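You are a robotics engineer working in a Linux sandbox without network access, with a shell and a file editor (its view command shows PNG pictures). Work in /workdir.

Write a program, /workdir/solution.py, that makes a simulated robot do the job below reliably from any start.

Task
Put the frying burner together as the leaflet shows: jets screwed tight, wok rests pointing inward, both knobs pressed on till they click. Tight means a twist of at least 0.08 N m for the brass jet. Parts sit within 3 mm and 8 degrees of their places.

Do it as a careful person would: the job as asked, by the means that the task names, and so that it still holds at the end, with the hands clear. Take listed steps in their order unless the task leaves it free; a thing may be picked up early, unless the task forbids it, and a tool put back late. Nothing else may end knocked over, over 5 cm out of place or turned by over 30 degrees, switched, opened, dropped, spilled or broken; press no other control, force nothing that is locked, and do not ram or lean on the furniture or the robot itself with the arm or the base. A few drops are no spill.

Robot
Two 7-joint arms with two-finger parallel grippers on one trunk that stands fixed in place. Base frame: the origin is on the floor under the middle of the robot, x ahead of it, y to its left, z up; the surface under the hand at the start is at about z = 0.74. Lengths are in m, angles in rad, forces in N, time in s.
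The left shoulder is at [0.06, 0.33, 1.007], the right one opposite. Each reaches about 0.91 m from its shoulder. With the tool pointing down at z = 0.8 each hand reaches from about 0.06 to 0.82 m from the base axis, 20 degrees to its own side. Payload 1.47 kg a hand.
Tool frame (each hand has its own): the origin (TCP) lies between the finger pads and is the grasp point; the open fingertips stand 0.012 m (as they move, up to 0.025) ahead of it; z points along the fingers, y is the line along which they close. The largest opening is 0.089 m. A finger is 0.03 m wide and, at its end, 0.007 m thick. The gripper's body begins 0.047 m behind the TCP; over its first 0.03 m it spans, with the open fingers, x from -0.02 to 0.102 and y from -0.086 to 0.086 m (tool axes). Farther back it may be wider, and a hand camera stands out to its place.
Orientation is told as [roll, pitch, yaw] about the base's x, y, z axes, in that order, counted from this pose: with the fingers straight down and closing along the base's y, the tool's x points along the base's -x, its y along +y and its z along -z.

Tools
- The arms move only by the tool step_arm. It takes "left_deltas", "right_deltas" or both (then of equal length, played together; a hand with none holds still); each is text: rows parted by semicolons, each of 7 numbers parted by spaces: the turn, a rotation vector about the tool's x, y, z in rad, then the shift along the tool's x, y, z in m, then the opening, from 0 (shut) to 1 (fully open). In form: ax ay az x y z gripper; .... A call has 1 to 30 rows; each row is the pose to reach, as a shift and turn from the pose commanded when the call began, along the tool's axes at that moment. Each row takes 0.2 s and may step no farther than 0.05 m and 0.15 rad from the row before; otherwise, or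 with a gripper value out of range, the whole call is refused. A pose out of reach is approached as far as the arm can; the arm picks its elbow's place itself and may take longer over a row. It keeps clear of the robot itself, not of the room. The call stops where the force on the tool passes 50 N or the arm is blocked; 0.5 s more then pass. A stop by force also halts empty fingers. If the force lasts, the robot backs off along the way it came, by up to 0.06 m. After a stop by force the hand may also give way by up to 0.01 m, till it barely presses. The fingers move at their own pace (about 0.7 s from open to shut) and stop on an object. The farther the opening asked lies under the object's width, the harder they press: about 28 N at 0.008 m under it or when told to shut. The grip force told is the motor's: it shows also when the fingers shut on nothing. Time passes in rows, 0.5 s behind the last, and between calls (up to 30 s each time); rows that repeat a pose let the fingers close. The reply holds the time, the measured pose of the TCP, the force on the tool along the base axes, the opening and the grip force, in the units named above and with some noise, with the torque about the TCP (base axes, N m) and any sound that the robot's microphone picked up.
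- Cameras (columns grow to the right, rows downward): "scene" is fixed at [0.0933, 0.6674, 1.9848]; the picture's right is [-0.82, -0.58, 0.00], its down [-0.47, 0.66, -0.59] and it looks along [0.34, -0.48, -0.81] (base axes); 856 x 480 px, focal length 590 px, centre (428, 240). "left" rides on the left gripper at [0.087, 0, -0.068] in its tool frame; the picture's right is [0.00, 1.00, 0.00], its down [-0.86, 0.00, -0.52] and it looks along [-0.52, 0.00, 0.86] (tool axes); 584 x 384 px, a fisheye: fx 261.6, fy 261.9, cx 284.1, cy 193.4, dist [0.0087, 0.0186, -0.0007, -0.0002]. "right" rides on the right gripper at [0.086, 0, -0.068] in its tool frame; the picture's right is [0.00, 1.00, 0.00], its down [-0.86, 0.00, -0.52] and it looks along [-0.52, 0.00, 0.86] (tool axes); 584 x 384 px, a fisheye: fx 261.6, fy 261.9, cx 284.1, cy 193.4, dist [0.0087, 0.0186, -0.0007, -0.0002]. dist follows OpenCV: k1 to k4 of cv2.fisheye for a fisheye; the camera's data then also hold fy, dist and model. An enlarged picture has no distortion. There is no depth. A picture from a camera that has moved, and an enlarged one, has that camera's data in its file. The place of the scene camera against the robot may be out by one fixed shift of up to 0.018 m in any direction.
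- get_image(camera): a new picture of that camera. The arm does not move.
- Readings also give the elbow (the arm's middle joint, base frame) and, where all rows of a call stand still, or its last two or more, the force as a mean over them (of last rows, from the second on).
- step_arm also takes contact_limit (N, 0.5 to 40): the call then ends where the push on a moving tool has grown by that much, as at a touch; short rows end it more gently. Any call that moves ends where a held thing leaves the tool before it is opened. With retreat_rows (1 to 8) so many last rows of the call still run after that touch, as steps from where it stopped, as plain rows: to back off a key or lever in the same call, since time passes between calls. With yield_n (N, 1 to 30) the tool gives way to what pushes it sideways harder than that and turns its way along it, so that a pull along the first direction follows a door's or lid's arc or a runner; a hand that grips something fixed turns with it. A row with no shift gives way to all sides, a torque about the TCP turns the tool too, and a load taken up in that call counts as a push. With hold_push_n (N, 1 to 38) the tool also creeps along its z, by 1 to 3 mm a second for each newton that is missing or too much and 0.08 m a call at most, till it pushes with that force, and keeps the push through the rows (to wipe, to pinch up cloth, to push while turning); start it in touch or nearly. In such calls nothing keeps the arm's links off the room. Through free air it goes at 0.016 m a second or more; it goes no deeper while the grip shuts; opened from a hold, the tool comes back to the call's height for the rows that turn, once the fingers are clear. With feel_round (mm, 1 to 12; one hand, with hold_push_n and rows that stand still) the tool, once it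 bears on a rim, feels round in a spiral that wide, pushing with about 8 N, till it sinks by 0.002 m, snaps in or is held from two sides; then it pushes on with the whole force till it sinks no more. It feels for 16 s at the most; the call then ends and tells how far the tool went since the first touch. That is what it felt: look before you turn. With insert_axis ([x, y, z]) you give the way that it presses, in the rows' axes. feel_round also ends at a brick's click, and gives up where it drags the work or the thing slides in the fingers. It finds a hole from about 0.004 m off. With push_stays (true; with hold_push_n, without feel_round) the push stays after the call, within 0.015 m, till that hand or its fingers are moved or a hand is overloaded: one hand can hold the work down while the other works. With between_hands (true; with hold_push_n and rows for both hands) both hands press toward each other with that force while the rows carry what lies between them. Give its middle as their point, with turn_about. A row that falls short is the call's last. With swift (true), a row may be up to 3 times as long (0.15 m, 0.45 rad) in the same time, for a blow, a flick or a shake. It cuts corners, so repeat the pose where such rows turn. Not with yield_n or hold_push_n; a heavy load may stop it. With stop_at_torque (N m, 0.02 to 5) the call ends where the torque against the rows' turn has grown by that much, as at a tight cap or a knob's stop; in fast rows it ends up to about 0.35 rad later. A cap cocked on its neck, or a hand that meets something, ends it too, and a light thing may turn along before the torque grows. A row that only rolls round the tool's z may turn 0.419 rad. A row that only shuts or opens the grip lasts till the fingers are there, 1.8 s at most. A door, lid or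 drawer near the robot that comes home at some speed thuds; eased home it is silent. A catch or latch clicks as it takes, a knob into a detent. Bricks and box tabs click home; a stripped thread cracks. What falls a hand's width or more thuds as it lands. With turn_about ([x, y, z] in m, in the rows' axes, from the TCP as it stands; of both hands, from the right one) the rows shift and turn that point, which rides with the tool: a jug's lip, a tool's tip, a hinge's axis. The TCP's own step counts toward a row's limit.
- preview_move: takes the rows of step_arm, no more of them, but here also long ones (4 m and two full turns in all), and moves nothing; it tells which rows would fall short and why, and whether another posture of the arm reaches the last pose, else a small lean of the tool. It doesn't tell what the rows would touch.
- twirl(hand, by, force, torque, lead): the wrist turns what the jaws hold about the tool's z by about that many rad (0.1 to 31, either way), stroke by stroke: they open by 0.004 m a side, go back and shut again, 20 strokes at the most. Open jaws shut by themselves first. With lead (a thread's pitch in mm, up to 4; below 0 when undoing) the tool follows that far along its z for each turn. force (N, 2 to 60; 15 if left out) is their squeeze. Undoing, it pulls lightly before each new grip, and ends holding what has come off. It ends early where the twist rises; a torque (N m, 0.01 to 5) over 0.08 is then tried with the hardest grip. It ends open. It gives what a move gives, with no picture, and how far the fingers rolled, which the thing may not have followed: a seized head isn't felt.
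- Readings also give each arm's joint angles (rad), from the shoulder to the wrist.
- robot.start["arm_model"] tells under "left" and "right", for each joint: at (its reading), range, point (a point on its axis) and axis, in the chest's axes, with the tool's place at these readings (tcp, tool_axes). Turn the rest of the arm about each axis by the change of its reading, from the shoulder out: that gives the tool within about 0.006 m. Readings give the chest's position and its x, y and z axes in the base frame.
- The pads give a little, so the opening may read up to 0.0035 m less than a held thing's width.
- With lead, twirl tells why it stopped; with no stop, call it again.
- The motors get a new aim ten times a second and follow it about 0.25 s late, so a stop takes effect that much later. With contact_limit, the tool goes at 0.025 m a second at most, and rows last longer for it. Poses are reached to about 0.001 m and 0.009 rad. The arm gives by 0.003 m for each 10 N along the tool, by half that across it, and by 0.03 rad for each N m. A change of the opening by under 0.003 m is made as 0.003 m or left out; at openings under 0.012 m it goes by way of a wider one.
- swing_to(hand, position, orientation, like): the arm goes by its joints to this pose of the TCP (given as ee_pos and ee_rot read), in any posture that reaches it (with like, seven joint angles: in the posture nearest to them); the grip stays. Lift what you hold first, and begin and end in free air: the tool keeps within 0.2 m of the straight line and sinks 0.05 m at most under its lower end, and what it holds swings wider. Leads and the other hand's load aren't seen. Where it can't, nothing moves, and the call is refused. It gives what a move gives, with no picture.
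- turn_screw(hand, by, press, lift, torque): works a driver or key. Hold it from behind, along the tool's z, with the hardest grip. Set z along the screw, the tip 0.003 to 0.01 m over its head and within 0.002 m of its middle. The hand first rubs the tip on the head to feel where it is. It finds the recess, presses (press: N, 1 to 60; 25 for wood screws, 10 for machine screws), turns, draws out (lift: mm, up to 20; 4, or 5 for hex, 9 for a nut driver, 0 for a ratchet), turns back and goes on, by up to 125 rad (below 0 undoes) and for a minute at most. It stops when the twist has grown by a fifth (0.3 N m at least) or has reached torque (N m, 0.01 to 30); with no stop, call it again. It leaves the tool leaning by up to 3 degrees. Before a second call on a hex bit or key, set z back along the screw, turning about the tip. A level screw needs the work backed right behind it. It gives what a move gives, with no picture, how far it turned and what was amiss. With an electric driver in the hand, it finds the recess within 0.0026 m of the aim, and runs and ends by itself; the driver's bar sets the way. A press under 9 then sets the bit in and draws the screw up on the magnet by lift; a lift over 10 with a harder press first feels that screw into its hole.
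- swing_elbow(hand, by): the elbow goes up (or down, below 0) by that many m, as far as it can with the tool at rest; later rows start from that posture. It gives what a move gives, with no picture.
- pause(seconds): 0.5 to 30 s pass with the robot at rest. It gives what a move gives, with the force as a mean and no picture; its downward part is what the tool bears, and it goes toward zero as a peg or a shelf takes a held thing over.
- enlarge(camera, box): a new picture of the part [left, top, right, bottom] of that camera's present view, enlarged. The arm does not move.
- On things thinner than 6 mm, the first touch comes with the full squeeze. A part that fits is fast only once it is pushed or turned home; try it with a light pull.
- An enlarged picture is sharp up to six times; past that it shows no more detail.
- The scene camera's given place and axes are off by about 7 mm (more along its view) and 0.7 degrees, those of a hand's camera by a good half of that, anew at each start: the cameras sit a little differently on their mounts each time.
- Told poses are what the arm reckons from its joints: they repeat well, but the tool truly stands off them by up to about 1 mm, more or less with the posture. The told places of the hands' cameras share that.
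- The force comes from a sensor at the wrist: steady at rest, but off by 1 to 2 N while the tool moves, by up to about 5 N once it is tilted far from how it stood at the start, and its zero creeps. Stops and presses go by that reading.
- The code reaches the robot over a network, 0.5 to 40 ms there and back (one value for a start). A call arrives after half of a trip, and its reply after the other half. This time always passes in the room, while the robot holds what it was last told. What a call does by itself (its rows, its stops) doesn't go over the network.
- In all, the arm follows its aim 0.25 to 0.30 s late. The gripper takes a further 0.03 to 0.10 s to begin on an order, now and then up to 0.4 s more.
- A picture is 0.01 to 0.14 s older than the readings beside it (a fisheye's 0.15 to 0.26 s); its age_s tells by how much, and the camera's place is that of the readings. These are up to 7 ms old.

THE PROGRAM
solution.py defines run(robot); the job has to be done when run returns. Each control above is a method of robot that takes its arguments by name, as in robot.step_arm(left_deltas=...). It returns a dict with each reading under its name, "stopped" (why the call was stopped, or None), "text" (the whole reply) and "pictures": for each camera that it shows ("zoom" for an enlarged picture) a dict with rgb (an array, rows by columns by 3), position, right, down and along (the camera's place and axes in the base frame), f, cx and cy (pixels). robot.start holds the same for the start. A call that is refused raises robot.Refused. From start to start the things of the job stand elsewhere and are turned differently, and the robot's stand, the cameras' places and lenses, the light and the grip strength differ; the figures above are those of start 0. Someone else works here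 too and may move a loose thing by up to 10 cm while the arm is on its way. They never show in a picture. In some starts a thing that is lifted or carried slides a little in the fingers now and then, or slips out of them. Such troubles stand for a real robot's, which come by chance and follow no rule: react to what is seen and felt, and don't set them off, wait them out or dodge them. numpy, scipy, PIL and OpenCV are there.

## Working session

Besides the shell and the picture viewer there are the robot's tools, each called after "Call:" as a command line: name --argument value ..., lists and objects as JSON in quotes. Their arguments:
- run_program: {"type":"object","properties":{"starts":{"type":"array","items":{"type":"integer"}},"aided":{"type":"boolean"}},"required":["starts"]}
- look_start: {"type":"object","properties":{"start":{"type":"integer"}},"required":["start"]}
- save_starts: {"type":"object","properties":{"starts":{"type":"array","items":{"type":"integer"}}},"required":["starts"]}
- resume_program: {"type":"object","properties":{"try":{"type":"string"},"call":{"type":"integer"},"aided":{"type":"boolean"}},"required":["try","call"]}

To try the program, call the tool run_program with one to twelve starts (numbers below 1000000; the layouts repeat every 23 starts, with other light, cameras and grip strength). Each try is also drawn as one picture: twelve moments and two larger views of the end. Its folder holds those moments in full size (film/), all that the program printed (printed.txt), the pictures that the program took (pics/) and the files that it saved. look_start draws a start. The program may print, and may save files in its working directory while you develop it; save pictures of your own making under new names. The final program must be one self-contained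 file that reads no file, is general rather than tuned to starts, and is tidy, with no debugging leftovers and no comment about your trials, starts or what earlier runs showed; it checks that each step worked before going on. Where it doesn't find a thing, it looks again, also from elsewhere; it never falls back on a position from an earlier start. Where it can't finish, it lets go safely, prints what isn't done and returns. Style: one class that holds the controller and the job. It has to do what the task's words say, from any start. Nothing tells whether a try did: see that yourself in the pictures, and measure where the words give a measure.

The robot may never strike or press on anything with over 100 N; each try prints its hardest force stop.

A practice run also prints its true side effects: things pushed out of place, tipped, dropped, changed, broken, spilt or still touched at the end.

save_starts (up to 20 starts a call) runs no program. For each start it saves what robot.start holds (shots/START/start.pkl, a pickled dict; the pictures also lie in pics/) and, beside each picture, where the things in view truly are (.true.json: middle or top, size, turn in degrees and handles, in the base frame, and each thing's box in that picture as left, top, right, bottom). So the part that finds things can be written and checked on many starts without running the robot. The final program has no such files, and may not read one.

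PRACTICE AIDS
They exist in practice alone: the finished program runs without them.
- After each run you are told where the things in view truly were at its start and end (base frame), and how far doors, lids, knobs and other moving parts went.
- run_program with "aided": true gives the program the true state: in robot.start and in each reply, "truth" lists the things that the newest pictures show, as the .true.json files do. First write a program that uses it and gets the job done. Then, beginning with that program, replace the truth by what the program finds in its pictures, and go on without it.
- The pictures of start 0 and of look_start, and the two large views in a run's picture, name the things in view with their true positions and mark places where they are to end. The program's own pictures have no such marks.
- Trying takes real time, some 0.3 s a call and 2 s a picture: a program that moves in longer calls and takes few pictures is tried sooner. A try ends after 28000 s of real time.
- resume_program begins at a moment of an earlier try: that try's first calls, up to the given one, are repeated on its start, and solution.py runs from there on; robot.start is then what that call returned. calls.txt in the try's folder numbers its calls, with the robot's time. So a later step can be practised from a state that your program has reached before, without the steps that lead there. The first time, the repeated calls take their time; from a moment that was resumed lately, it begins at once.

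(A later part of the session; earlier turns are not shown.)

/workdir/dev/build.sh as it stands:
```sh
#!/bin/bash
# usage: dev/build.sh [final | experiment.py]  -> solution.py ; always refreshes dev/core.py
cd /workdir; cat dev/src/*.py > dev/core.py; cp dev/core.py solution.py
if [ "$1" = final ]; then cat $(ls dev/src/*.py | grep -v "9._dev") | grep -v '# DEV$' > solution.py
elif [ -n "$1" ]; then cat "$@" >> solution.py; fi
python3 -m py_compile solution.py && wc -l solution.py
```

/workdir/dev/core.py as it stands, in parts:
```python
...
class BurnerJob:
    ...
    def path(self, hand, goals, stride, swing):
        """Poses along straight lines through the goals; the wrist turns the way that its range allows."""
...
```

```bash
cd /workdir; cp -r dev/src dev/src_bak_0315; dev/build.sh final; grep -n -i -E "truth|debug|DEV|open\(|pickle|start [0-9]" solution.py | head; cp solution.py dev/final_0315.py; sed -n 1,140p solution.py
```

```text
1767 solution.py
"""Assembles the frying burner as its leaflet shows.

The hand cameras are calibrated on the burner base, the loose parts are found in a survey of the
table, and each part is then measured from close by, gripped, measured again in the fingers, fitted
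under force control and checked in a picture.  Poses are 4 x 4 matrices; shapes are given in mm.
"""
from contextlib import suppress
from itertools import product
from types import SimpleNamespace as Record

import cv2
import numpy as np
from scipy.spatial import ConvexHull
from scipy.spatial.transform import Rotation

MM = 0.001

# The robot.
HANDS = ('left', 'right')
SIDE = {'left': 1, 'right': -1}
TOOL_DOWN = np.diag([-1.0, 1.0, -1.0, 1.0])
FULL_OPENING = 0.0887
WRIST_BEHIND, WRIST_ASIDE, WRIST_REACH = 0.247, 0.076, 0.640
UPPER_ARM, FOREARM, FOREARM_CRANK = 0.301, 0.351, 0.218
LOFTY = 0.30            # height over the table at which an arm may swing freely
HOVER = 0.035           # height from which a part or a seat is looked at

# The burner.
DECK, DISC = 0.050, 0.127       # height and radius of the base
STUD_CIRCLE, SOCKET_CIRCLE = 0.040, 0.100
STEMS = {'red knob': (-0.148, 0.027), 'black knob': (-0.148, -0.027)}
PITCH, THREAD = 0.0011, 19.0    # of the jets' thread, and its length in rad

# Finding things.
WORK_AREA = ((-0.43, 0.33), (-0.58, 0.58))                  # about the middle of the base
MAP_ORIGIN, MAP_SIZE = np.array([0, -0.85]), (1300, 1700)   # of the height maps
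CERTAIN, SURE, LIKELY = 0.55, 0.45, 0.25                    # agreement between a shape's edges and the pictures
SCAN = ((0.40, 0.25, 0.5), (0.55, 0.22, 1.57), (0.50, 0.33, 3.14),
        (0.64, 0.40, 4.7), (0.64, 0.36, 5.8))               # x, y and yaw of the left hand's first looks
FAINT = {'spreader': 1.3}                                   # allowance for bare steel on a steel table
NEARBY = 0.22           # how far from where it went missing a part is looked for at first

# Fitting and fastening.
ROUNDS = 20             # moves, searches and setbacks allowed for one part
UPRIGHT = 0.98          # cosine of the greatest tilt of a part that stands on its foot
TIPPED = 0.33           # tilt from which a round part drops back onto its foot
SLIDE = 0.012           # how far a part may have slid in the fingers
SEATED = 0.0045         # a part that stays higher than this is on the rim of its seat
STROKE_STEP = 0.12      # turn of a jet from one row to the next
SNUG = 0.07             # twist (N m) that ends the quick strokes
LAST_STROKE = 1.1       # the longest turn in small steps that follows them
TWISTS = (0.15, 0.125, 0.105)   # that the last stroke has to show, try by try; the task asks for 0.08
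SQUARE = 0.025          # turn of the head on its post that is left as it is
BETWEEN_JETS = 0.09     # turn round the head that shut fingers make between two jets before they push one

# How many there are of each thing, its order of symmetry, the cue that gives it away from above,
# and the radii (mm) between which that cue shows.
THINGS = {
    'rack': (1, 2, 'cream', 0, 50),
    'head': (1, 6, 'brass', 34, 46),
    'shield': (1, 24, 'any', 64, 78),
    'seal': (1, 24, 'red', 14, 25),
    'red knob': (1, 24, 'red', 0, 14),
    'rest': (4, 1, 'dark', 0, 12),
    'black knob': (1, 24, 'dark', 0, 14),
    'jet': (6, 24, 'brass', 0, 7),
    'spreader': (1, 24, 'any', 0, 20),
}

# Ways to grip: the point between the pads (mm), the turns of the fingers round the part and their
# roll (degrees), the width and how far the fingertips reach past the point (mm), and a handicap.
# Grips with a handicap of MAKESHIFT serve only to get a part out of a tight spot.
MAKESHIFT = 3.0
KNOB_GRIPS = [((0, 0, 26), (0,), 0, 34, (6, 9), 0), ((0, 0, 7), (0,), 0, 24, (3,), MAKESHIFT)]
GRIPS = {
    'seal': [((0, 0, 4.5), (0,), 0, 50, (2.8,), 0)],
    'head': [((0, 0, 28), range(0, 60, 15), 0, 32, (9, 5), 0),
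             ((40, 0, 21.5), range(0, 360, 30), 0, 8, (4.5,), MAKESHIFT)],
    'jet': [((0, 0, 21.5), (0,), 0, 16, (5, 4, 8), 0),
            ((0, 0, 9), (0,), 0, 19, (5, 2), MAKESHIFT),
            ((0, 0, 15.5), (0,), 90, 31, (6, 2), MAKESHIFT)],
    'spreader': [((0, 0, 23.5), (0,), 0, 50, (7, 4), 0),
                 ((0, 0, 6), (0,), 0, 26, (2,), MAKESHIFT)],
    'shield': [((0, 71, 33), (0, 180), 0, 4.4, (11, 7), 0)],
    'rest': [((0, 0, 60), (0, 180), 0, 11.8, (14, 7), 0),
             ((12.9, 0, 51), (90, 270), 0, 53.7, (6, 4), 0.6),
             ((0, 0, 58), (35, 145, 215, 325), 0, 36, (10,), MAKESHIFT),
             ((20, 0, 54), (0, 180), 0, 11.8, (6,), MAKESHIFT),
             ((0, 0, 8), (0, 180), 0, 21.8, (5,), MAKESHIFT),
             ((0, 0, 10), (90, 270), 0, 31.6, (5,), MAKESHIFT)],
    'red knob': KNOB_GRIPS,
    'black knob': KNOB_GRIPS,
}
# Holds for turning a jet: the height of the fingertips over its foot, the fingers' opening as they let
# go, and the opening for which there has to be room all the way round.
BY_BARREL = Record(height=0.017, opening=0.0205, room=0.017)
BY_HEXAGON = Record(height=0.009, opening=0.0235, room=0.0235)
GAPS = ((0.005, 0.0), (0.0028, 0.35))      # between a part and each open finger, and the cost
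LEANS = (0, 5, 10, 15, 20, 27, 35, 45, 55, 70, 90, 110, 135, 180)      # of the tool against a part, in degrees
ALL_ROUND = np.arange(24) * np.pi / 12


class BurnerJob:
    """The controller of both arms, and the job that they do."""

    def __init__(self, robot):
        self.robot = robot
        self.now = dict(robot.start)
        self.shapes = self.make_shapes()
        chest = np.array(self.now['chest position'])
        self.shoulder = {h: chest + self.now['arm_model'][h]['point'][0] for h in HANDS}
        self.offset = {h: np.zeros(3) for h in HANDS}
        self.aim = {h: self.tool(h) for h in HANDS}
        self.opening = {h: self.now[h + '_width'] for h in HANDS}
        self.mount_error = {h: np.eye(4) for h in HANDS}
        self.lens, self.mount, self.views = {}, {}, []
        for hand in HANDS:
            data = (robot.start['pictures'] if hand in robot.start['pictures']
                    else robot.get_image(camera=hand)['pictures'])[hand]
            self.mount[hand] = np.linalg.inv(self.tool(hand)) @ self.told_camera(data)
            self.lens[hand] = self.picture(hand, data)
            self.views.append(self.lens[hand])
        self.table = 0.74
        self.base = None
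        self.fixtures = []      # the burner base and the leaflet
        self.seats = self.leaflet_steps()
        self.things = []        # loose parts, fitted parts and the jet rack
        self.active = None      # the hand that is out over the table
        self.held = None        # the part in the fingers
        self.in_hand = None     # its pose in the tool frame
        self.held_width = 0.0
        self.lost = None        # where a part went missing
        self.missed = []        # finds that a closer look did not bear out
        self.attempt = []       # the hand and the poses of the move under way
        self.shunned = []       # those of the moves that have failed
        self.memo = {}          # hulls and grips, once worked out

    # ------------------------------------------------------------------ poses and shapes

    @staticmethod
```

Call:
run_program --starts '[35,36,37,38,39,40,41,42,43,44,45,58]'

```text
start 35: the program ran to its end; ended at 1102 s after 879 calls; force stops 0; side effects: none; picture: runs/023_start35/film.png
truly, at the start (base frame, m): fibre seal middle [0.431, 0.199, 0.744], turned 166.0 degrees; burner head middle [0.7, 0.082, 0.766], turned -134.0 degrees; flame spreader middle [0.54, 0.184, 0.755], turned 49.0 degrees; wind shield middle [0.711, 0.324, 0.76], turned 16.0 degrees; wok rest middle [0.477, 0.041, 0.781], turned -33.0 degrees; wok rest middle [0.757, -0.489, 0.781], turned 141.0 degrees; wok rest middle [0.72, -0.287, 0.781], turned -13.0 degrees; wok rest middle [0.431, -0.23, 0.781], turned 78.0 degrees; brass jet middle [0.63, -0.255, 0.755], turned 29.0 degrees; brass jet middle [0.47, -0.505, 0.755], turned 168.0 degrees; brass jet middle [0.36, -0.027, 0.755], turned 173.0 degrees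; brass jet middle [0.751, -0.373, 0.755], turned -157.0 degrees; brass jet middle [0.666, -0.493, 0.755], turned 162.0 degrees; brass jet middle [0.519, -0.443, 0.755], turned -63.0 degrees; red valve knob middle [0.364, -0.097, 0.756], turned 42.0 degrees; black valve knob middle [0.572, 0.082, 0.756], turned -57.0 degrees
truly, at the end (base frame, m): burner head middle [0.665, -0.07, 0.824], turned -151.0 degrees; flame spreader middle [0.666, -0.07, 0.849], turned 32.0 degrees; wind shield middle [0.665, -0.07, 0.81], turned -58.0 degrees; wok rest middle [0.728, -0.132, 0.831], turned -45.0 degrees; wok rest middle [0.603, -0.132, 0.831], turned -135.0 degrees; wok rest middle [0.727, -0.007, 0.831], turned 45.0 degrees; wok rest middle [0.603, -0.007, 0.831], turned 136.0 degrees; brass jet middle [0.631, -0.09, 0.828], turned 46.0 degrees; brass jet middle [0.665, -0.11, 0.828], turned -115.0 degrees; brass jet middle [0.666, -0.03, 0.828], turned -146.0 degrees; brass jet middle [0.7, -0.091, 0.828], turned -175.0 degrees; brass jet middle [0.631, -0.05, 0.828], turned -38.0 degrees; red valve knob middle [0.517, -0.043, 0.792], turned 72.0 degrees; black valve knob middle [0.517, -0.097, 0.792], turned -47.0 degrees; jet rack middle [0.53, -0.325, 0.748], turned -90.0 degrees; sambal cup middle [0.475, 0.845, 0.757], turned -90.0 degrees
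The burner is put together.

start 36: the program ran to its end; ended at 1414 s after 939 calls; force stops 0; side effects: none; picture: runs/023_start36/film.png
truly, at the start (base frame, m): fibre seal middle [0.47, -0.227, 0.744], turned 180.0 degrees; burner head middle [0.587, 0.178, 0.766], turned 120.0 degrees; flame spreader middle [0.429, 0.023, 0.755], turned -98.0 degrees; wind shield middle [0.663, 0.411, 0.76], turned -156.0 degrees; wok rest middle [0.464, -0.413, 0.781], turned 148.0 degrees; wok rest middle [0.764, -0.17, 0.781], turned -96.0 degrees; wok rest middle [0.773, -0.33, 0.781], turned 176.0 degrees; wok rest middle [0.68, -0.346, 0.781], turned 51.0 degrees; brass jet middle [0.684, -0.178, 0.755], turned -65.0 degrees; brass jet middle [0.568, -0.274, 0.763], turned 5.0 degrees; brass jet middle [0.538, -0.108, 0.755], turned -46.0 degrees; brass jet middle [0.806, -0.484, 0.755], turned -108.0 degrees; brass jet middle [0.427, -0.313, 0.755], turned -40.0 degrees; brass jet middle [0.394, -0.16, 0.755], turned -63.0 degrees; red valve knob middle [0.798, -0.259, 0.756], turned 126.0 degrees; black valve knob middle [0.461, 0.152, 0.756], turned 113.0 degrees
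truly, at the end (base frame, m): burner head middle [0.716, -0.02, 0.824], turned 90.0 degrees; flame spreader middle [0.716, -0.019, 0.849], turned -113.0 degrees; wind shield middle [0.716, -0.02, 0.81], turned -139.0 degrees; wok rest middle [0.778, -0.082, 0.831], turned -45.0 degrees; wok rest middle [0.653, -0.081, 0.831], turned -135.0 degrees; wok rest middle [0.653, 0.042, 0.831], turned 135.0 degrees; wok rest middle [0.777, 0.043, 0.831], turned 45.0 degrees; brass jet middle [0.715, 0.02, 0.828], turned -99.0 degrees; brass jet middle [0.75, -0.04, 0.828], turned 49.0 degrees; brass jet middle [0.716, -0.06, 0.828], turned -30.0 degrees; brass jet middle [0.75, 0.0, 0.828], turned -62.0 degrees; brass jet middle [0.681, -0.04, 0.828], turned -15.0 degrees; brass jet middle [0.681, 0.0, 0.828], turned -3.0 degrees; red valve knob middle [0.567, 0.007, 0.792], turned 154.0 degrees; black valve knob middle [0.567, -0.047, 0.792], turned 135.0 degrees; jet rack middle [0.581, -0.309, 0.748], turned -92.0 degrees
The burner is put together.

start 37: the program ran to its end; ended at 1114 s after 854 calls; force stops 0; side effects: none; picture: runs/023_start37/film.png
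truly, at the start (base frame, m): fibre seal middle [0.654, 0.388, 0.744], turned 52.0 degrees; burner head middle [0.569, 0.236, 0.766], turned -20.0 degrees; flame spreader middle [0.377, 0.236, 0.755], turned -117.0 degrees; wind shield middle [0.812, 0.388, 0.76], turned -15.0 degrees; wok rest middle [0.615, -0.167, 0.781], turned -92.0 degrees; wok rest middle [0.661, -0.415, 0.781], turned 16.0 degrees; wok rest middle [0.676, -0.272, 0.781], turned 138.0 degrees; wok rest middle [0.804, -0.23, 0.781], turned -103.0 degrees; brass jet middle [0.737, -0.247, 0.755], turned 18.0 degrees; brass jet middle [0.613, -0.273, 0.755], turned 13.0 degrees; brass jet middle [0.436, -0.27, 0.755], turned -177.0 degrees; brass jet middle [0.534, 0.122, 0.755], turned 51.0 degrees; brass jet middle [0.476, -0.166, 0.755], turned -8.0 degrees; brass jet middle [0.518, -0.133, 0.755], turned -46.0 degrees; red valve knob middle [0.356, -0.299, 0.756], turned -161.0 degrees; black valve knob middle [0.431, 0.043, 0.756], turned -82.0 degrees
truly, at the end (base frame, m): burner head middle [0.666, -0.02, 0.824], turned -30.0 degrees; flame spreader middle [0.666, -0.019, 0.849], turned -145.0 degrees; wind shield middle [0.665, -0.019, 0.81], turned -45.0 degrees; wok rest middle [0.728, -0.082, 0.831], turned -45.0 degrees; wok rest middle [0.728, 0.043, 0.831], turned 45.0 degrees; wok rest middle [0.603, 0.042, 0.831], turned 135.0 degrees; wok rest middle [0.603, -0.082, 0.831], turned -136.0 degrees; brass jet middle [0.7, -0.039, 0.828], turned 15.0 degrees; brass jet middle [0.631, -0.04, 0.828], turned 43.0 degrees; brass jet middle [0.631, 0.0, 0.828], turned -178.0 degrees; brass jet middle [0.7, 0.001, 0.828], turned 90.0 degrees; brass jet middle [0.665, 0.02,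 0.828], turned 31.0 degrees; brass jet middle [0.666, -0.06, 0.828], turned -11.0 degrees; red valve knob middle [0.517, 0.007, 0.792], turned -95.0 degrees; black valve knob middle [0.517, -0.047, 0.792], turned -46.0 degrees; jet rack middle [0.53, -0.275, 0.748], turned -90.0 degrees
The burner is put together.

start 38: the program ran to its end; ended at 1294 s after 894 calls; force stops 0; side effects: none; picture: runs/023_start38/film.png
truly, at the start (base frame, m): fibre seal middle [0.412, 0.141, 0.744], turned -173.0 degrees; burner head middle [0.787, 0.126, 0.766], turned -82.0 degrees; flame spreader middle [0.587, 0.058, 0.755], turned 83.0 degrees; wind shield middle [0.719, 0.318, 0.76], turned -126.0 degrees; wok rest middle [0.845, -0.533, 0.781], turned -119.0 degrees; wok rest middle [0.439, -0.434, 0.781], turned 76.0 degrees; wok rest middle [0.663, -0.588, 0.781], turned 81.0 degrees; wok rest middle [0.818, -0.313, 0.781], turned 71.0 degrees; brass jet middle [0.568, -0.035, 0.755], turned -162.0 degrees; brass jet middle [0.664, -0.47, 0.755], turned 149.0 degrees; brass jet middle [0.712, -0.282, 0.755], turned 180.0 degrees; brass jet middle [0.682, -0.401, 0.755], turned 143.0 degrees; brass jet middle [0.444, -0.282, 0.755], turned 3.0 degrees; brass jet middle [0.687, -0.322, 0.755], turned -13.0 degrees; red valve knob middle [0.42, -0.172, 0.756], turned 20.0 degrees; black valve knob middle [0.427, -0.082, 0.756], turned 147.0 degrees
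truly, at the end (base frame, m): burner head middle [0.715, -0.12, 0.824], turned -91.0 degrees; flame spreader middle [0.716, -0.12, 0.849], turned 68.0 degrees; wind shield middle [0.715, -0.119, 0.81], turned -155.0 degrees; wok rest middle [0.653, -0.183, 0.831], turned -135.0 degrees; wok rest middle [0.778, -0.058, 0.831], turned 45.0 degrees; wok rest middle [0.777, -0.182, 0.831], turned -45.0 degrees; wok rest middle [0.653, -0.057, 0.831], turned 135.0 degrees; brass jet middle [0.681, -0.1, 0.828], turned -138.0 degrees; brass jet middle [0.75, -0.101, 0.828], turned -180.0 degrees; brass jet middle [0.68, -0.14, 0.828], turned 147.0 degrees; brass jet middle [0.716, -0.08, 0.828], turned 156.0 degrees; brass jet middle [0.715, -0.16, 0.828], turned 56.0 degrees; brass jet middle [0.75, -0.141, 0.828], turned -43.0 degrees; black valve knob middle [0.567, -0.147, 0.792], turned 117.0 degrees; jet rack middle [0.58, -0.375, 0.748], turned -90.0 degrees; sambal cup middle [0.525, 0.795, 0.757], turned -90.0 degrees
The burner is put together.

start 39: the program ran to its end; ended at 1144 s after 890 calls; force stops 0; side effects: none; picture: runs/023_start39/film.png
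truly, at the start (base frame, m): fibre seal middle [0.44, 0.066, 0.744], turned -54.0 degrees; burner head middle [0.682, 0.161, 0.766], turned 137.0 degrees; flame spreader middle [0.426, 0.362, 0.755], turned 92.0 degrees; wind shield middle [0.735, 0.385, 0.76], turned 93.0 degrees; wok rest middle [0.615, -0.277, 0.781], turned -108.0 degrees; wok rest middle [0.734, -0.209, 0.781], turned 152.0 degrees; wok rest middle [0.44, -0.429, 0.781], turned 78.0 degrees; wok rest middle [0.594, -0.38, 0.781], turned 4.0 degrees; brass jet middle [0.69, -0.413, 0.755], turned 13.0 degrees; brass jet middle [0.738, -0.287, 0.755], turned 91.0 degrees; brass jet middle [0.649, -0.204, 0.755], turned -47.0 degrees; brass jet middle [0.319, -0.125, 0.755], turned -39.0 degrees; brass jet middle [0.511, -0.154, 0.755], turned 96.0 degrees; brass jet middle [0.424, -0.046, 0.755], turned -116.0 degrees; red valve knob middle [0.443, -0.241, 0.756], turned 161.0 degrees; black valve knob middle [0.45, 0.26, 0.756], turned 39.0 degrees
truly, at the end (base frame, m): burner head middle [0.665, -0.02, 0.824], turned 150.0 degrees; flame spreader middle [0.665, -0.021, 0.849], turned 153.0 degrees; wind shield middle [0.666, -0.02, 0.81], turned 106.0 degrees; wok rest middle [0.603, -0.082, 0.831], turned -135.0 degrees; wok rest middle [0.603, 0.042, 0.831], turned 135.0 degrees; wok rest middle [0.727, 0.043, 0.831], turned 45.0 degrees; wok rest middle [0.728, -0.082, 0.831], turned -45.0 degrees; brass jet middle [0.666, -0.06, 0.828], turned 73.0 degrees; brass jet middle [0.631, 0.0, 0.828], turned 72.0 degrees; brass jet middle [0.665, 0.02, 0.828], turned -5.0 degrees; brass jet middle [0.631, -0.04, 0.828], turned -49.0 degrees; brass jet middle [0.7, -0.04, 0.828], turned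 78.0 degrees; brass jet middle [0.7, 0.0, 0.828], turned -61.0 degrees; red valve knob middle [0.517, 0.007, 0.792], turned -147.0 degrees; black valve knob middle [0.517, -0.047, 0.792], turned -21.0 degrees; jet rack middle [0.53, -0.275, 0.748], turned -90.0 degrees
Setback: the jet is not where it was.
The burner is put together.

start 40: the program ran to its end; ended at 1004 s after 817 calls; force stops 0; side effects: none; picture: runs/023_start40/film.png
truly, at the start (base frame, m): fibre seal middle [0.5, 0.262, 0.744], turned 75.0 degrees; burner head middle [0.728, 0.085, 0.766], turned 122.0 degrees; flame spreader middle [0.499, 0.057, 0.755], turned 93.0 degrees; wind shield middle [0.7, 0.287, 0.76], turned -121.0 degrees; wok rest middle [0.413, -0.492, 0.781], turned 55.0 degrees; wok rest middle [0.771, -0.284, 0.781], turned -112.0 degrees; wok rest middle [0.754, -0.511, 0.781], turned 27.0 degrees; wok rest middle [0.654, -0.276, 0.781], turned -13.0 degrees; brass jet middle [0.563, -0.268, 0.755], turned 51.0 degrees; brass jet middle [0.477, -0.491, 0.755], turned 3.0 degrees; brass jet middle [0.624, -0.42, 0.755], turned -31.0 degrees; brass jet middle [0.555, -0.569, 0.755], turned 27.0 degrees; brass jet middle [0.737, -0.45, 0.755], turned 10.0 degrees; brass jet middle [0.728, -0.352, 0.755], turned 96.0 degrees; red valve knob middle [0.637, -0.37, 0.756], turned 97.0 degrees; black valve knob middle [0.425, -0.039, 0.756], turned 126.0 degrees
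truly, at the end (base frame, m): burner head middle [0.665, -0.12, 0.824], turned 89.0 degrees; flame spreader middle [0.666, -0.12, 0.849], turned 63.0 degrees; wind shield middle [0.666, -0.119, 0.81], turned -104.0 degrees; wok rest middle [0.603, -0.182, 0.831], turned -136.0 degrees; wok rest middle [0.603, -0.057, 0.831], turned 135.0 degrees; wok rest middle [0.728, -0.057, 0.831], turned 45.0 degrees; brass jet middle [0.631, -0.14, 0.828], turned 62.0 degrees; brass jet middle [0.666, -0.08, 0.828], turned 112.0 degrees; brass jet middle [0.7, -0.141, 0.828], turned -43.0 degrees; brass jet middle [0.7, -0.101, 0.828], turned 74.0 degrees; brass jet middle [0.631, -0.1, 0.828], turned 28.0 degrees; red valve knob middle [0.517, -0.093, 0.792], turned 87.0 degrees; black valve knob middle [0.517, -0.147, 0.792], turned 150.0 degrees; jet rack middle [0.53, -0.375, 0.748], turned -90.0 degrees; sambal cup middle [0.475, 0.795, 0.757], turned -90.0 degrees; pink tray middle [0.53, 0.795, 0.746], turned -90.0 degrees
The burner is put together.

start 41: the program ran to its end; ended at 1198 s after 898 calls; force stops 0; side effects: none; picture: runs/023_start41/film.png
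truly, at the start (base frame, m): fibre seal middle [0.488, 0.314, 0.744], turned 114.0 degrees; burner head middle [0.693, 0.158, 0.766], turned -88.0 degrees; flame spreader middle [0.407, 0.083, 0.755], turned 174.0 degrees; wind shield middle [0.811, 0.468, 0.76], turned -148.0 degrees; wok rest middle [0.494, -0.086, 0.781], turned 63.0 degrees; wok rest middle [0.662, -0.175, 0.781], turned 96.0 degrees; wok rest middle [0.604, -0.105, 0.781], turned -40.0 degrees; wok rest middle [0.612, -0.35, 0.781], turned 0.0 degrees; brass jet middle [0.687, -0.271, 0.755], turned -99.0 degrees; brass jet middle [0.717, -0.11, 0.755], turned 61.0 degrees; brass jet middle [0.708, -0.192, 0.755], turned -12.0 degrees; brass jet middle [0.705, -0.381, 0.755], turned -91.0 degrees; brass jet middle [0.553, -0.331, 0.755], turned 97.0 degrees; brass jet middle [0.578, -0.417, 0.755], turned -175.0 degrees; red valve knob middle [0.367, -0.246, 0.756], turned 45.0 degrees; black valve knob middle [0.6, 0.442, 0.756], turned -164.0 degrees
truly, at the end (base frame, m): burner head middle [0.665, 0.03, 0.824], turned -89.0 degrees; flame spreader middle [0.665, 0.029, 0.849], turned -173.0 degrees; wind shield middle [0.666, 0.03, 0.81], turned -119.0 degrees; wok rest middle [0.727, -0.032, 0.831], turned -45.0 degrees; wok rest middle [0.603, -0.032, 0.831], turned -135.0 degrees; wok rest middle [0.727, 0.092, 0.831], turned 45.0 degrees; wok rest middle [0.603, 0.093, 0.831], turned 135.0 degrees; brass jet middle [0.631, 0.009, 0.828], turned 168.0 degrees; brass jet middle [0.666, -0.01, 0.828], turned 61.0 degrees; brass jet middle [0.7, 0.01, 0.828], turned -75.0 degrees; brass jet middle [0.63, 0.049, 0.828], turned 102.0 degrees; brass jet middle [0.665, 0.07, 0.828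], turned -110.0 degrees; red valve knob middle [0.517, 0.057, 0.792], turned 93.0 degrees; black valve knob middle [0.517, 0.003, 0.792], turned 109.0 degrees
Setback: the spreader is not between the fingers.
The burner is put together.

start 42: the program ran to its end; ended at 1415 s after 1066 calls; force stops 0; side effects: none; picture: runs/023_start42/film.png
truly, at the start (base frame, m): fibre seal middle [0.576, 0.249, 0.744], turned 25.0 degrees; burner head middle [0.613, 0.132, 0.766], turned 106.0 degrees; flame spreader middle [0.512, 0.012, 0.755], turned -41.0 degrees; wind shield middle [0.733, 0.403, 0.76], turned 17.0 degrees; wok rest middle [0.642, -0.255, 0.781], turned 130.0 degrees; wok rest middle [0.481, -0.46, 0.781], turned 166.0 degrees; wok rest middle [0.645, -0.43, 0.781], turned -166.0 degrees; wok rest middle [0.703, -0.283, 0.781], turned 76.0 degrees; brass jet middle [0.672, -0.495, 0.755], turned 26.0 degrees; brass jet middle [0.591, -0.479, 0.755], turned 71.0 degrees; brass jet middle [0.482, -0.258, 0.763], turned -99.0 degrees; brass jet middle [0.444, -0.357, 0.755], turned 4.0 degrees; brass jet middle [0.649, -0.371, 0.755], turned 5.0 degrees; brass jet middle [0.457, -0.314, 0.748], turned -90.0 degrees; red valve knob middle [0.418, -0.236, 0.756], turned -163.0 degrees; black valve knob middle [0.482, 0.294, 0.756], turned -141.0 degrees
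truly, at the end (base frame, m): burner head middle [0.665, -0.07, 0.824], turned 90.0 degrees; flame spreader middle [0.666, -0.071, 0.849], turned -72.0 degrees; wind shield middle [0.665, -0.07, 0.81], turned -72.0 degrees; wok rest middle [0.603, -0.008, 0.831], turned 135.0 degrees; wok rest middle [0.728, -0.132, 0.831], turned -46.0 degrees; wok rest middle [0.603, -0.132, 0.831], turned -136.0 degrees; brass jet middle [0.7, -0.05, 0.828], turned 73.0 degrees; brass jet middle [0.666, -0.03, 0.828], turned 132.0 degrees; brass jet middle [0.631, -0.09, 0.828], turned -115.0 degrees; brass jet middle [0.7, -0.09, 0.828], turned -18.0 degrees; brass jet middle [0.665, -0.11, 0.828], turned 29.0 degrees; brass jet middle [0.631, -0.05, 0.828], turned -151.0 degrees; red valve knob middle [0.517, -0.043, 0.792], turned -109.0 degrees; black valve knob middle [0.517, -0.097, 0.792], turned 149.0 degrees; jet rack middle [0.531, -0.32, 0.748], turned -88.0 degrees; sambal cup middle [0.475, 0.845, 0.757], turned -90.0 degrees
Setback: the rest has slipped out of the fingers.
Setback: the rest has slipped out of the fingers.
Setback: the rest is not between the fingers.
The burner is put together.

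start 43: the program ran to its end; ended at 1008 s after 818 calls; force stops 0; side effects: none; picture: runs/023_start43/film.png
truly, at the start (base frame, m): fibre seal middle [0.465, 0.332, 0.744], turned -164.0 degrees; burner head middle [0.643, 0.133, 0.766], turned -171.0 degrees; flame spreader middle [0.465, 0.229, 0.755], turned -21.0 degrees; wind shield middle [0.714, 0.348, 0.76], turned 71.0 degrees; wok rest middle [0.36, -0.339, 0.781], turned 6.0 degrees; wok rest middle [0.672, -0.241, 0.781], turned 74.0 degrees; wok rest middle [0.545, -0.469, 0.781], turned -137.0 degrees; wok rest middle [0.769, -0.303, 0.781], turned -82.0 degrees; brass jet middle [0.396, -0.217, 0.755], turned -78.0 degrees; brass jet middle [0.401, 0.039, 0.755], turned -6.0 degrees; brass jet middle [0.383, -0.107, 0.755], turned -136.0 degrees; brass jet middle [0.724, -0.306, 0.755], turned 155.0 degrees; brass jet middle [0.447, -0.125, 0.755], turned -29.0 degrees; brass jet middle [0.665, -0.42, 0.755], turned -18.0 degrees; red valve knob middle [0.489, -0.191, 0.756], turned 162.0 degrees; black valve knob middle [0.531, 0.184, 0.756], turned -172.0 degrees
truly, at the end (base frame, m): burner head middle [0.665, -0.07, 0.824], turned 149.0 degrees; flame spreader middle [0.665, -0.07, 0.849], turned -52.0 degrees; wind shield middle [0.665, -0.07, 0.81], turned -3.0 degrees; wok rest middle [0.603, -0.007, 0.831], turned 136.0 degrees; wok rest middle [0.728, -0.008, 0.831], turned 45.0 degrees; wok rest middle [0.728, -0.131, 0.831], turned -45.0 degrees; wok rest middle [0.603, -0.132, 0.831], turned -135.0 degrees; brass jet middle [0.63, -0.089, 0.828], turned -63.0 degrees; brass jet middle [0.7, -0.051, 0.828], turned -25.0 degrees; brass jet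 middle [0.631, -0.049, 0.828], turned -169.0 degrees; brass jet middle [0.664, -0.11, 0.828], turned -153.0 degrees; brass jet middle [0.699, -0.091, 0.828], turned -89.0 degrees; brass jet middle [0.666, -0.03, 0.828], turned 85.0 degrees; red valve knob middle [0.517, -0.043, 0.792], turned -170.0 degrees; black valve knob middle [0.517, -0.097, 0.792], turned 131.0 degrees; jet rack middle [0.53, -0.325, 0.748], turned -90.0 degrees
The burner is put together.

start 44: the program ran to its end; ended at 1325 s after 1008 calls; force stops 0; side effects: none; picture: runs/023_start44/film.png
truly, at the start (base frame, m): fibre seal middle [0.425, -0.155, 0.744], turned 171.0 degrees; burner head middle [0.705, 0.097, 0.766], turned 2.0 degrees; flame spreader middle [0.514, 0.091, 0.755], turned -28.0 degrees; wind shield middle [0.638, 0.348, 0.76], turned 102.0 degrees; wok rest middle [0.536, -0.258, 0.781], turned -40.0 degrees; wok rest middle [0.643, -0.392, 0.781], turned -109.0 degrees; wok rest middle [0.628, -0.289, 0.781], turned 93.0 degrees; wok rest middle [0.834, -0.465, 0.781], turned 2.0 degrees; brass jet middle [0.411, -0.352, 0.755], turned -150.0 degrees; brass jet middle [0.567, -0.492, 0.755], turned 53.0 degrees; brass jet middle [0.64, -0.45, 0.755], turned -116.0 degrees; brass jet middle [0.747, -0.463, 0.755], turned 42.0 degrees; brass jet middle [0.776, -0.403, 0.755], turned 33.0 degrees; brass jet middle [0.415, -0.086, 0.755], turned -42.0 degrees; red valve knob middle [0.398, -0.519, 0.756], turned 32.0 degrees; black valve knob middle [0.502, 0.195, 0.756], turned -10.0 degrees
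truly, at the end (base frame, m): burner head middle [0.665, -0.12, 0.824], turned -31.0 degrees; flame spreader middle [0.666, -0.12, 0.849], turned -63.0 degrees; wind shield middle [0.665, -0.119, 0.81], turned 118.0 degrees; wok rest middle [0.603, -0.182, 0.831], turned -135.0 degrees; wok rest middle [0.727, -0.058, 0.831], turned 45.0 degrees; wok rest middle [0.728, -0.182, 0.831], turned -45.0 degrees; wok rest middle [0.603, -0.057, 0.831], turned 135.0 degrees; brass jet middle [0.666, -0.08, 0.828], turned -61.0 degrees; brass jet middle [0.7, -0.141, 0.828], turned 45.0 degrees; brass jet middle [0.63, -0.14, 0.828], turned -166.0 degrees; brass jet middle [0.665, -0.16, 0.828], turned 80.0 degrees; brass jet middle [0.631, -0.1, 0.828], turned 43.0 degrees; brass jet middle [0.7, -0.101, 0.828], turned -59.0 degrees; red valve knob middle [0.517, -0.093, 0.792], turned 50.0 degrees; black valve knob middle [0.517, -0.147, 0.792], turned 15.0 degrees; jet rack middle [0.53, -0.375, 0.748], turned -90.0 degrees
Setback: the rest has slipped out of the fingers.
Setback: the rest is not between the fingers.
Setback: the rest cannot be gripped where it seems to be.
The burner is put together.

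start 45: the program ran to its end; ended at 1206 s after 919 calls; force stops 0; side effects: none; picture: runs/023_start45/film.png
truly, at the start (base frame, m): fibre seal middle [0.423, 0.315, 0.744], turned -114.0 degrees; burner head middle [0.713, 0.268, 0.766], turned -76.0 degrees; flame spreader middle [0.582, 0.398, 0.755], turned 44.0 degrees; wind shield middle [0.739, 0.456, 0.76], turned 120.0 degrees; wok rest middle [0.522, 0.163, 0.781], turned 134.0 degrees; wok rest middle [0.711, -0.272, 0.781], turned -14.0 degrees; wok rest middle [0.465, -0.354, 0.781], turned 26.0 degrees; wok rest middle [0.735, -0.186, 0.781], turned -115.0 degrees; brass jet middle [0.455, -0.028, 0.755], turned 5.0 degrees; brass jet middle [0.43, -0.195, 0.755], turned -115.0 degrees; brass jet middle [0.749, -0.057, 0.755], turned 172.0 degrees; brass jet middle [0.371, -0.295, 0.755], turned 148.0 degrees; brass jet middle [0.626, -0.28, 0.755], turned -173.0 degrees; brass jet middle [0.651, -0.344, 0.755], turned -93.0 degrees; red valve knob middle [0.538, 0.232, 0.756], turned 78.0 degrees; black valve knob middle [0.416, 0.169, 0.756], turned -153.0 degrees
truly, at the end (base frame, m): burner head middle [0.665, 0.08, 0.824], turned -90.0 degrees; flame spreader middle [0.666, 0.08, 0.849], turned 13.0 degrees; wind shield middle [0.665, 0.08, 0.81], turned 85.0 degrees; wok rest middle [0.727, 0.142, 0.831], turned 45.0 degrees; wok rest middle [0.603, 0.018, 0.831], turned -135.0 degrees; wok rest middle [0.603, 0.143, 0.831], turned 135.0 degrees; wok rest middle [0.728, 0.018, 0.831], turned -45.0 degrees; brass jet middle [0.7, 0.1, 0.828], turned 96.0 degrees; brass jet middle [0.7, 0.06, 0.828], turned -89.0 degrees; brass jet middle [0.631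, 0.06, 0.828], turned 147.0 degrees; brass jet middle [0.665, 0.12, 0.828], turned -164.0 degrees; brass jet middle [0.631, 0.1, 0.828], turned -167.0 degrees; brass jet middle [0.665, 0.04, 0.828], turned -33.0 degrees; red valve knob middle [0.517, 0.107, 0.792], turned 72.0 degrees; black valve knob middle [0.517, 0.053, 0.792], turned 157.0 degrees
Setback: the head has slipped out of the fingers.
Setback: the jet is not where it was.
The burner is put together.

start 58: the program ran to its end; ended at 1143 s after 922 calls; force stops 0; side effects: none; picture: runs/023_start58/film.png
truly, at the start (base frame, m): fibre seal middle [0.431, 0.199, 0.744], turned 166.0 degrees; burner head middle [0.7, 0.082, 0.766], turned -134.0 degrees; flame spreader middle [0.54, 0.185, 0.755], turned 49.0 degrees; wind shield middle [0.711, 0.324, 0.76], turned 16.0 degrees; wok rest middle [0.477, 0.041, 0.781], turned -33.0 degrees; wok rest middle [0.758, -0.489, 0.781], turned 141.0 degrees; wok rest middle [0.72, -0.287, 0.781], turned -13.0 degrees; wok rest middle [0.431, -0.23, 0.781], turned 78.0 degrees; brass jet middle [0.631, -0.255, 0.755], turned 29.0 degrees; brass jet middle [0.47, -0.505, 0.755], turned 168.0 degrees; brass jet middle [0.36, -0.027, 0.755], turned 173.0 degrees; brass jet middle [0.751, -0.373, 0.755], turned -157.0 degrees; brass jet middle [0.666, -0.493, 0.755], turned 162.0 degrees; brass jet middle [0.519, -0.443, 0.755], turned -63.0 degrees; red valve knob middle [0.364, -0.097, 0.756], turned 42.0 degrees; black valve knob middle [0.572, 0.082, 0.756], turned -57.0 degrees
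truly, at the end (base frame, m): burner head middle [0.665, -0.07, 0.824], turned -150.0 degrees; flame spreader middle [0.665, -0.071, 0.849], turned 36.0 degrees; wind shield middle [0.665, -0.07, 0.81], turned -56.0 degrees; wok rest middle [0.727, -0.132, 0.831], turned -45.0 degrees; wok rest middle [0.603, -0.132, 0.831], turned -135.0 degrees; wok rest middle [0.727, -0.007, 0.831], turned 45.0 degrees; wok rest middle [0.603, -0.007, 0.831], turned 136.0 degrees; brass jet middle [0.665, -0.11, 0.828], turned 74.0 degrees; brass jet middle [0.63, -0.09, 0.828], turned -136.0 degrees; brass jet middle [0.7, -0.05, 0.828], turned 153.0 degrees; brass jet middle [0.7, -0.09, 0.828], turned 179.0 degrees; brass jet middle [0.63, -0.05, 0.828], turned 175.0 degrees; brass jet middle [0.665, -0.03, 0.828], turned 70.0 degrees; red valve knob middle [0.517, -0.043, 0.792], turned 75.0 degrees; black valve knob middle [0.517, -0.097, 0.792], turned -89.0 degrees; jet rack middle [0.53, -0.325, 0.748], turned -90.0 degrees
Setback: the jet is not where it was.
Setback: the rest has slipped out of the fingers.
The burner is put together.
```

```bash
cd /workdir; ls runs/023_start40 runs/023_start40/film; for s in 35 36 37 38 39 40 41 42 43 44 45 58; do echo $s $(ls runs/023_start$s/pics | wc -l); done; python3 -c "
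from PIL import Image
import glob
for f in sorted(glob.glob('runs/023_start40/film/*')): print(f, Image.open(f).size if f.endswith(('png','jpg')) else '')
print(Image.open('runs/023_start40/film.png').size)"
```

```text
runs/023_start40:
calls.txt
film
film.png
pics
printed.txt
solution.py

runs/023_start40/film:
00_0s.png
01_34s.png
02_71s.png
03_126s.png
04_179s.png
05_254s.png
06_318s.png
07_442s.png
08_610s.png
09_753s.png
10_883s.png
11_1004s.png
35 456
36 442
37 442
38 442
39 468
40 434
41 470
42 610
43 442
44 570
45 508
58 502
runs/023_start40/film/00_0s.png (640, 400)
runs/023_start40/film/01_34s.png (640, 400)
runs/023_start40/film/02_71s.png (640, 400)
runs/023_start40/film/03_126s.png (640, 400)
runs/023_start40/film/04_179s.png (640, 400)
runs/023_start40/film/05_254s.png (640, 400)
runs/023_start40/film/06_318s.png (640, 400)
runs/023_start40/film/07_442s.png (640, 400)
runs/023_start40/film/08_610s.png (640, 400)
runs/023_start40/film/09_753s.png (640, 400)
runs/023_start40/film/10_883s.png (640, 400)
runs/023_start40/film/11_1004s.png (640, 400)
(1280, 1000)
```

View /workdir/runs/023_start42/film.png

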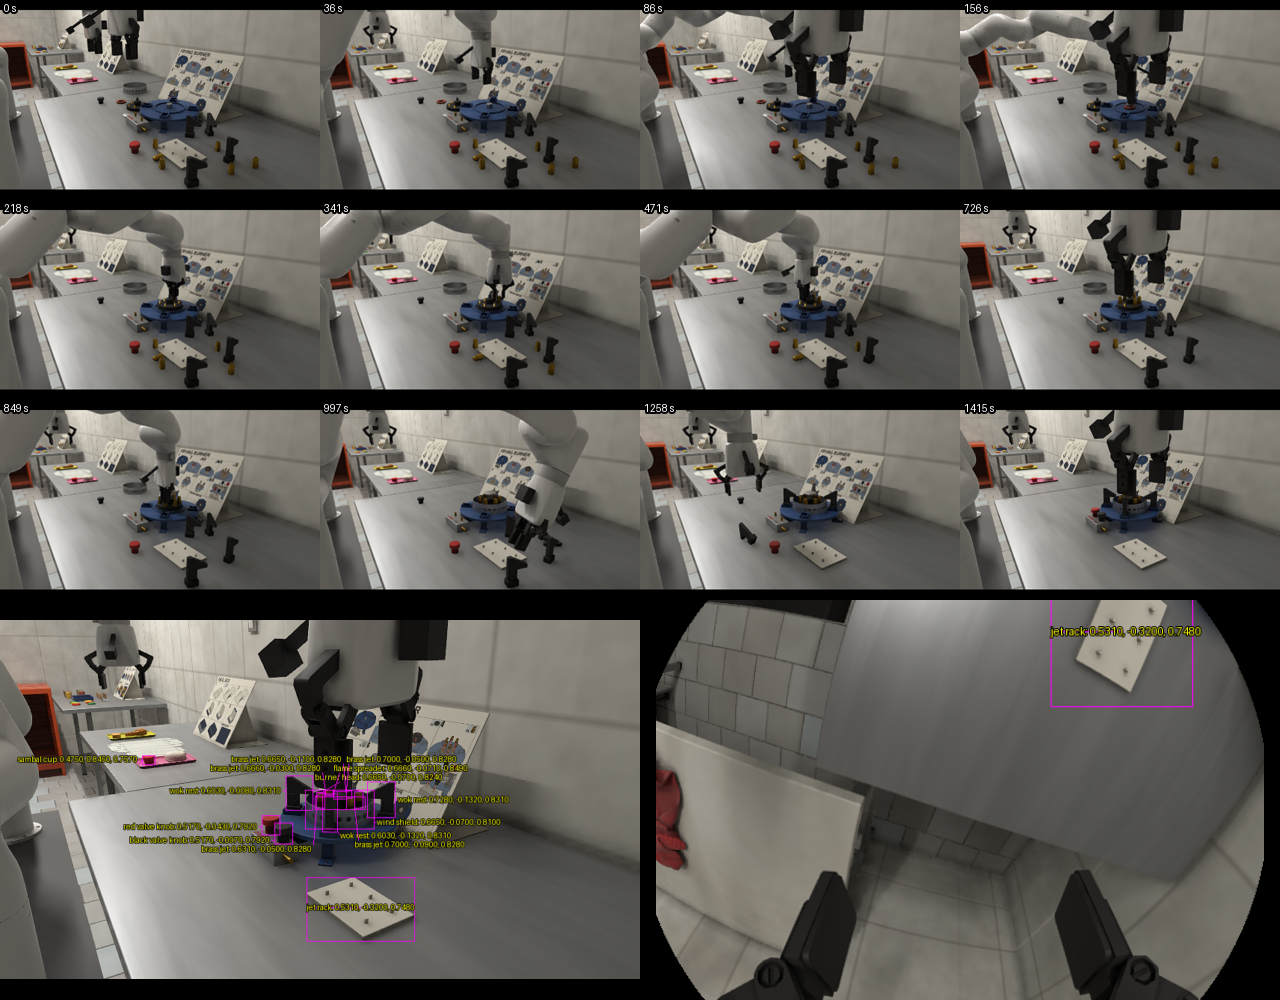

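```bash
cd /workdir; ls runs/023_start42/pics | tail -12; tail -15 runs/023_start42/calls.txt | cut -c1-160; cat dev/src/80_job.py
```

```text
986_right.json
986_right.png
987_zoom.json
987_zoom.png
990_right.json
990_right.png
991_zoom.json
991_zoom.png
995_right.json
995_right.png
996_zoom.json
996_zoom.png
1052 1399.2 s step_arm
1053 1400.6 s step_arm
1054 1401.6 s pause
1055 1401.6 s get_image
1056 1401.7 s enlarge
1057 1403.1 s step_arm
1058 1404.9 s step_arm
1059 1406.7 s step_arm
1060 1408.1 s step_arm
1061 1409.1 s pause
1062 1409.1 s get_image
1063 1409.1 s enlarge
1064 1410.1 s step_arm
1065 1413.3 s step_arm
1066 1414.5 s swing_elbow

    # ------------------------------------------------------------------ the job

    def leaflet_steps(self):
        """The seats in the leaflet's order.  Each has a pose on the base or on the head, the depth
        to which its part goes over or into it, and how far the part stands proud till it is fastened."""
        def seat(kind, on, pose, depth, proud=0.0):
            return Record(kind=kind, on=on, pose=pose, depth=depth, proud=proud, host=None, part=None,
                          fast=False, done=False)

        deck = self.frame((0, 0, DECK))
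        stud, socket = self.frame((STUD_CIRCLE, 0, 0.014)), self.frame((SOCKET_CIRCLE, 0, DECK), np.pi)
        return [seat('seal', 'base', deck, 0.0215),
                seat('head', 'base', deck @ self.frame((0, 0, 0.008), np.pi / 6), 0.0135),
                *(seat('jet', 'head', self.frame(yaw=k * np.pi / 3) @ stud, 0.012, 0.0033) for k in (0, 5, 1, 4, 2, 3)),
                seat('spreader', 'head', self.frame((0, 0, 0.036)), 0.016),
                seat('shield', 'base', deck, 0.012),
                *(seat('rest', 'base', self.frame(yaw=k * np.pi / 4) @ socket, 0.012) for k in (1, 7, 3, 5)),
                *(seat(kind, 'base', self.frame((*at, 0.036)), 0.018, 0.0018) for kind, at in STEMS.items())]

    @staticmethod
    def seat_pose(seat):
        return seat.host.pose @ seat.pose

    def head_turn(self, head):
        """How far the head is turned from the middle of its play on the post."""
        return self.wrap(self.yaw_of(head.pose) - self.yaw_of(self.base) - np.pi / 6, np.pi / 3)

    def find_turn(self, head, views):
        """Finds how the head is turned within its play, by its studs and the jets on them."""
        angles = np.arange(-0.15, 0.151, 0.01) - self.head_turn(head)
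        turns = np.array([head.pose @ self.frame(yaw=angle) @ np.linalg.inv(head.pose) for angle in angles])
        wide, scores = [view for view in views if view.fisheye is not None], 0
        for seat in (seat for seat in self.seats if seat.kind == 'jet'):
            mark, pose = ('nozzle', seat.part.pose) if seat.part else ('stud', head.pose @ seat.pose)
            shifts = (turns @ pose - pose)[:, :3, 3]
            scores += self.agreement(self.shapes[mark], pose, wide, self.around(None), shifts, 1)
        self.log('turn', scores.argmax() - 15, 'was', self.head_turn(head) * 100, scores.max())  # DEV
        if scores.max() > CERTAIN:
            self.relocate(head, turns[scores.argmax()] @ head.pose)

    def measure_host(self, seat, views):
        """Measures the base or the head anew, as this hand sees it from here."""
        if seat.on == 'head':
            self.find_turn(seat.host, views)
            return self.measure(seat.host, views, slack=(0.001, 0.001, 0, 0, 0, 0.03))
        axes = self.frame(self.seat_pose(seat)[:3, 3])
        return self.measure(seat.host, views, slack=(0.001, 0.001, 0, 0, 0, 0.002), axes=axes)

    def sits(self, seat, views, least=LIKELY):
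        """Measures the part in a seat; tells whether it is seen there, level and no prouder than it should be."""
        part, proud = seat.part, 0 if seat.fast else seat.proud
        part.pose = self.shifted(self.seat_pose(seat), z=proud)
        self.measure_host(seat, views)
        part.merit = self.measure(part, views, span=0.002 * (part.kind == 'jet'),
                                  slack=(0.0007, 0.0007, 0.004, 0.03, 0.03, 0.1), axes=part.pose)
        error = (part.pose - self.seat_pose(seat))[:3, 3]
        self.log('seated', part.kind, part.merit, error * 1000, np.degrees(np.arccos(min(part.pose[2, 2], 1))))  # DEV
        astray = np.hypot(*error[:2]) > 0.0025 or error[2] > proud + SEATED
        if part.merit < least or astray or part.pose[2, 2] < np.cos(0.09):
            return False
        part.pose = self.frame(self.seat_pose(seat)[:3, 3] + (0, 0, proud), self.yaw_of(part.pose))
        if part.kind != 'jet':
            part.pose = self.shifted(part.pose, *error[:2])
        return True

    def check_seated(self, seat):
        """Makes sure by a look, and in doubt by looks from all round, that a part sits in its seat."""
        part = seat.part
        if not (self.sits(seat, self.look(self.active, self.corners(part)))
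                or self.sits(seat, self.look_round(self.corners(part)))):
            seat.part, seat.fast, part.host = None, False, None
            if part.merit < LIKELY:
                self.lose(part, 'is not in its seat')
            raise RuntimeError(f'the {part.kind} does not sit right')

    def bring(self, seat):
        """Makes one move that takes a loose part into a seat or nearer to that."""
        goals = self.alike(seat.kind, self.seat_pose(seat))
        loose = [thing for thing in self.loose() if thing.kind == seat.kind]
        if self.lost is not None or not loose:
            place, self.lost = self.lost, None
            return self.search(seat, place)
        if len(loose) > 1:
            loose.sort(key=lambda part: (self.lowest(part) < self.table + DECK / 2, part.pose[2, 2] < UPRIGHT,
                                         self.prospect(part, part.pose, goals)))
        plans = next(filter(None, (self.next_moves(part, goals) for part in loose)), None)
        plans = plans or self.clearing_moves(loose[0])
        if not plans:
            self.miss(loose[0], 'cannot be gripped where it seems to be')
        plan, part = plans[0], plans[0].part
        self.log_plan(plan)  # DEV
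        self.attempt = [(plan.hand, plan.take), (plan.hand, plan.leave)]
        self.use(plan.hand)
        if not self.take(plan):
            return
        if plan.relay or plan.slide:
            return self.put_down(plan)
        self.insert(plan, seat)
        part.pose, part.host, seat.part = self.shifted(self.seat_pose(seat), z=seat.proud), seat.host, part

    def recover(self):
        """After a setback: empties the hand."""
        part, hand = self.held, self.active
        if part and self.now[hand + '_width'] > 0.5 * self.held_width:
            self.set_aside()
        if part:
            self.held, self.lost = None, self.middle(part)
            self.forget(part)

    def fill(self, seat):
        """Fits and fastens one part; tells whether that was done."""
        seat.host = next(thing for thing in self.fixtures + self.things if thing.kind == seat.on)
        for _ in range(ROUNDS):
            try:
                self.recover()
                if seat.part is None:
                    self.bring(seat)
                    continue
                self.check_seated(seat)
                if seat.proud and not seat.fast:
                    (self.screw if seat.kind == 'jet' else self.press)(seat.part, seat)
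                    seat.fast = True
                    self.check_seated(seat)
                if seat.kind == 'jet' and all(other.fast for other in self.seats if other.kind == 'jet'):
                    with suppress(RuntimeError):
                        self.square_head(seat)
                return True
            except Exception as setback:
                self.log_trouble(setback)  # DEV
                print(f'Setback: {setback}.')
                self.log('SETBACK', setback)  # DEV
                self.shunned, self.attempt = self.shunned + self.attempt, []
                if all(thing is not seat.part for thing in self.things):
                    seat.part = None
        return False

    def finish(self):
        """Empties the hand and takes it clear of the burner."""
        for _ in range(2):
            with suppress(RuntimeError, self.robot.Refused):
                self.recover()
        if self.active:
            with suppress(RuntimeError, self.robot.Refused):
                self.park(self.active)

    def run(self):
        """Does the leaflet's steps in their order, and tells what is left undone."""
        try:
            self.survey()
            for seat in self.seats:
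                self.log('==== seat', seat.kind)  # DEV
                seat.done = self.fill(seat)
                if not seat.done and seat.kind not in ('seal', 'head'):  # DEV
                    continue  # DEV
                if not seat.done:
                    break
        except Exception as trouble:
            self.log_trouble(trouble)  # DEV
            print(f'Stopped: {trouble}.')
        self.finish()
        undone = [seat.kind for seat in self.seats if not seat.done]
        print('Not done: ' + ', '.join(undone) + '.' if undone else 'The burner is put together.')
```

```bash
cd /workdir; cat > dev/endshots.py <<'EOF'
import sys, glob, os, re
from PIL import Image, ImageDraw
run=sys.argv[1]
dirs=sorted(glob.glob(f'runs/{run}_start*'), key=lambda d:int(d.split('start')[1]))
tiles=[]
for d in dirs:
    fs=[f for f in glob.glob(d+'/pics/*.png') if 'zoom' not in f and 'scene' not in f]
    fs.sort(key=lambda f:int(os.path.basename(f).split('_')[0]))
    im=Image.open(fs[-1]).convert('RGB')
    ImageDraw.Draw(im).text((5,5),d+' '+os.path.basename(fs[-1]),fill=(255,255,0))
    tiles.append(im.resize((500,329)))
W=3; H=(len(tiles)+W-1)//W
M=Image.new('RGB',(500*W,329*H))
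for i,t in enumerate(tiles): M.paste(t,(i%W*500,i//W*329))
M.save('/tmp/end.png')
EOF
python3 dev/endshots.py 023
```

```text
(no output)
```

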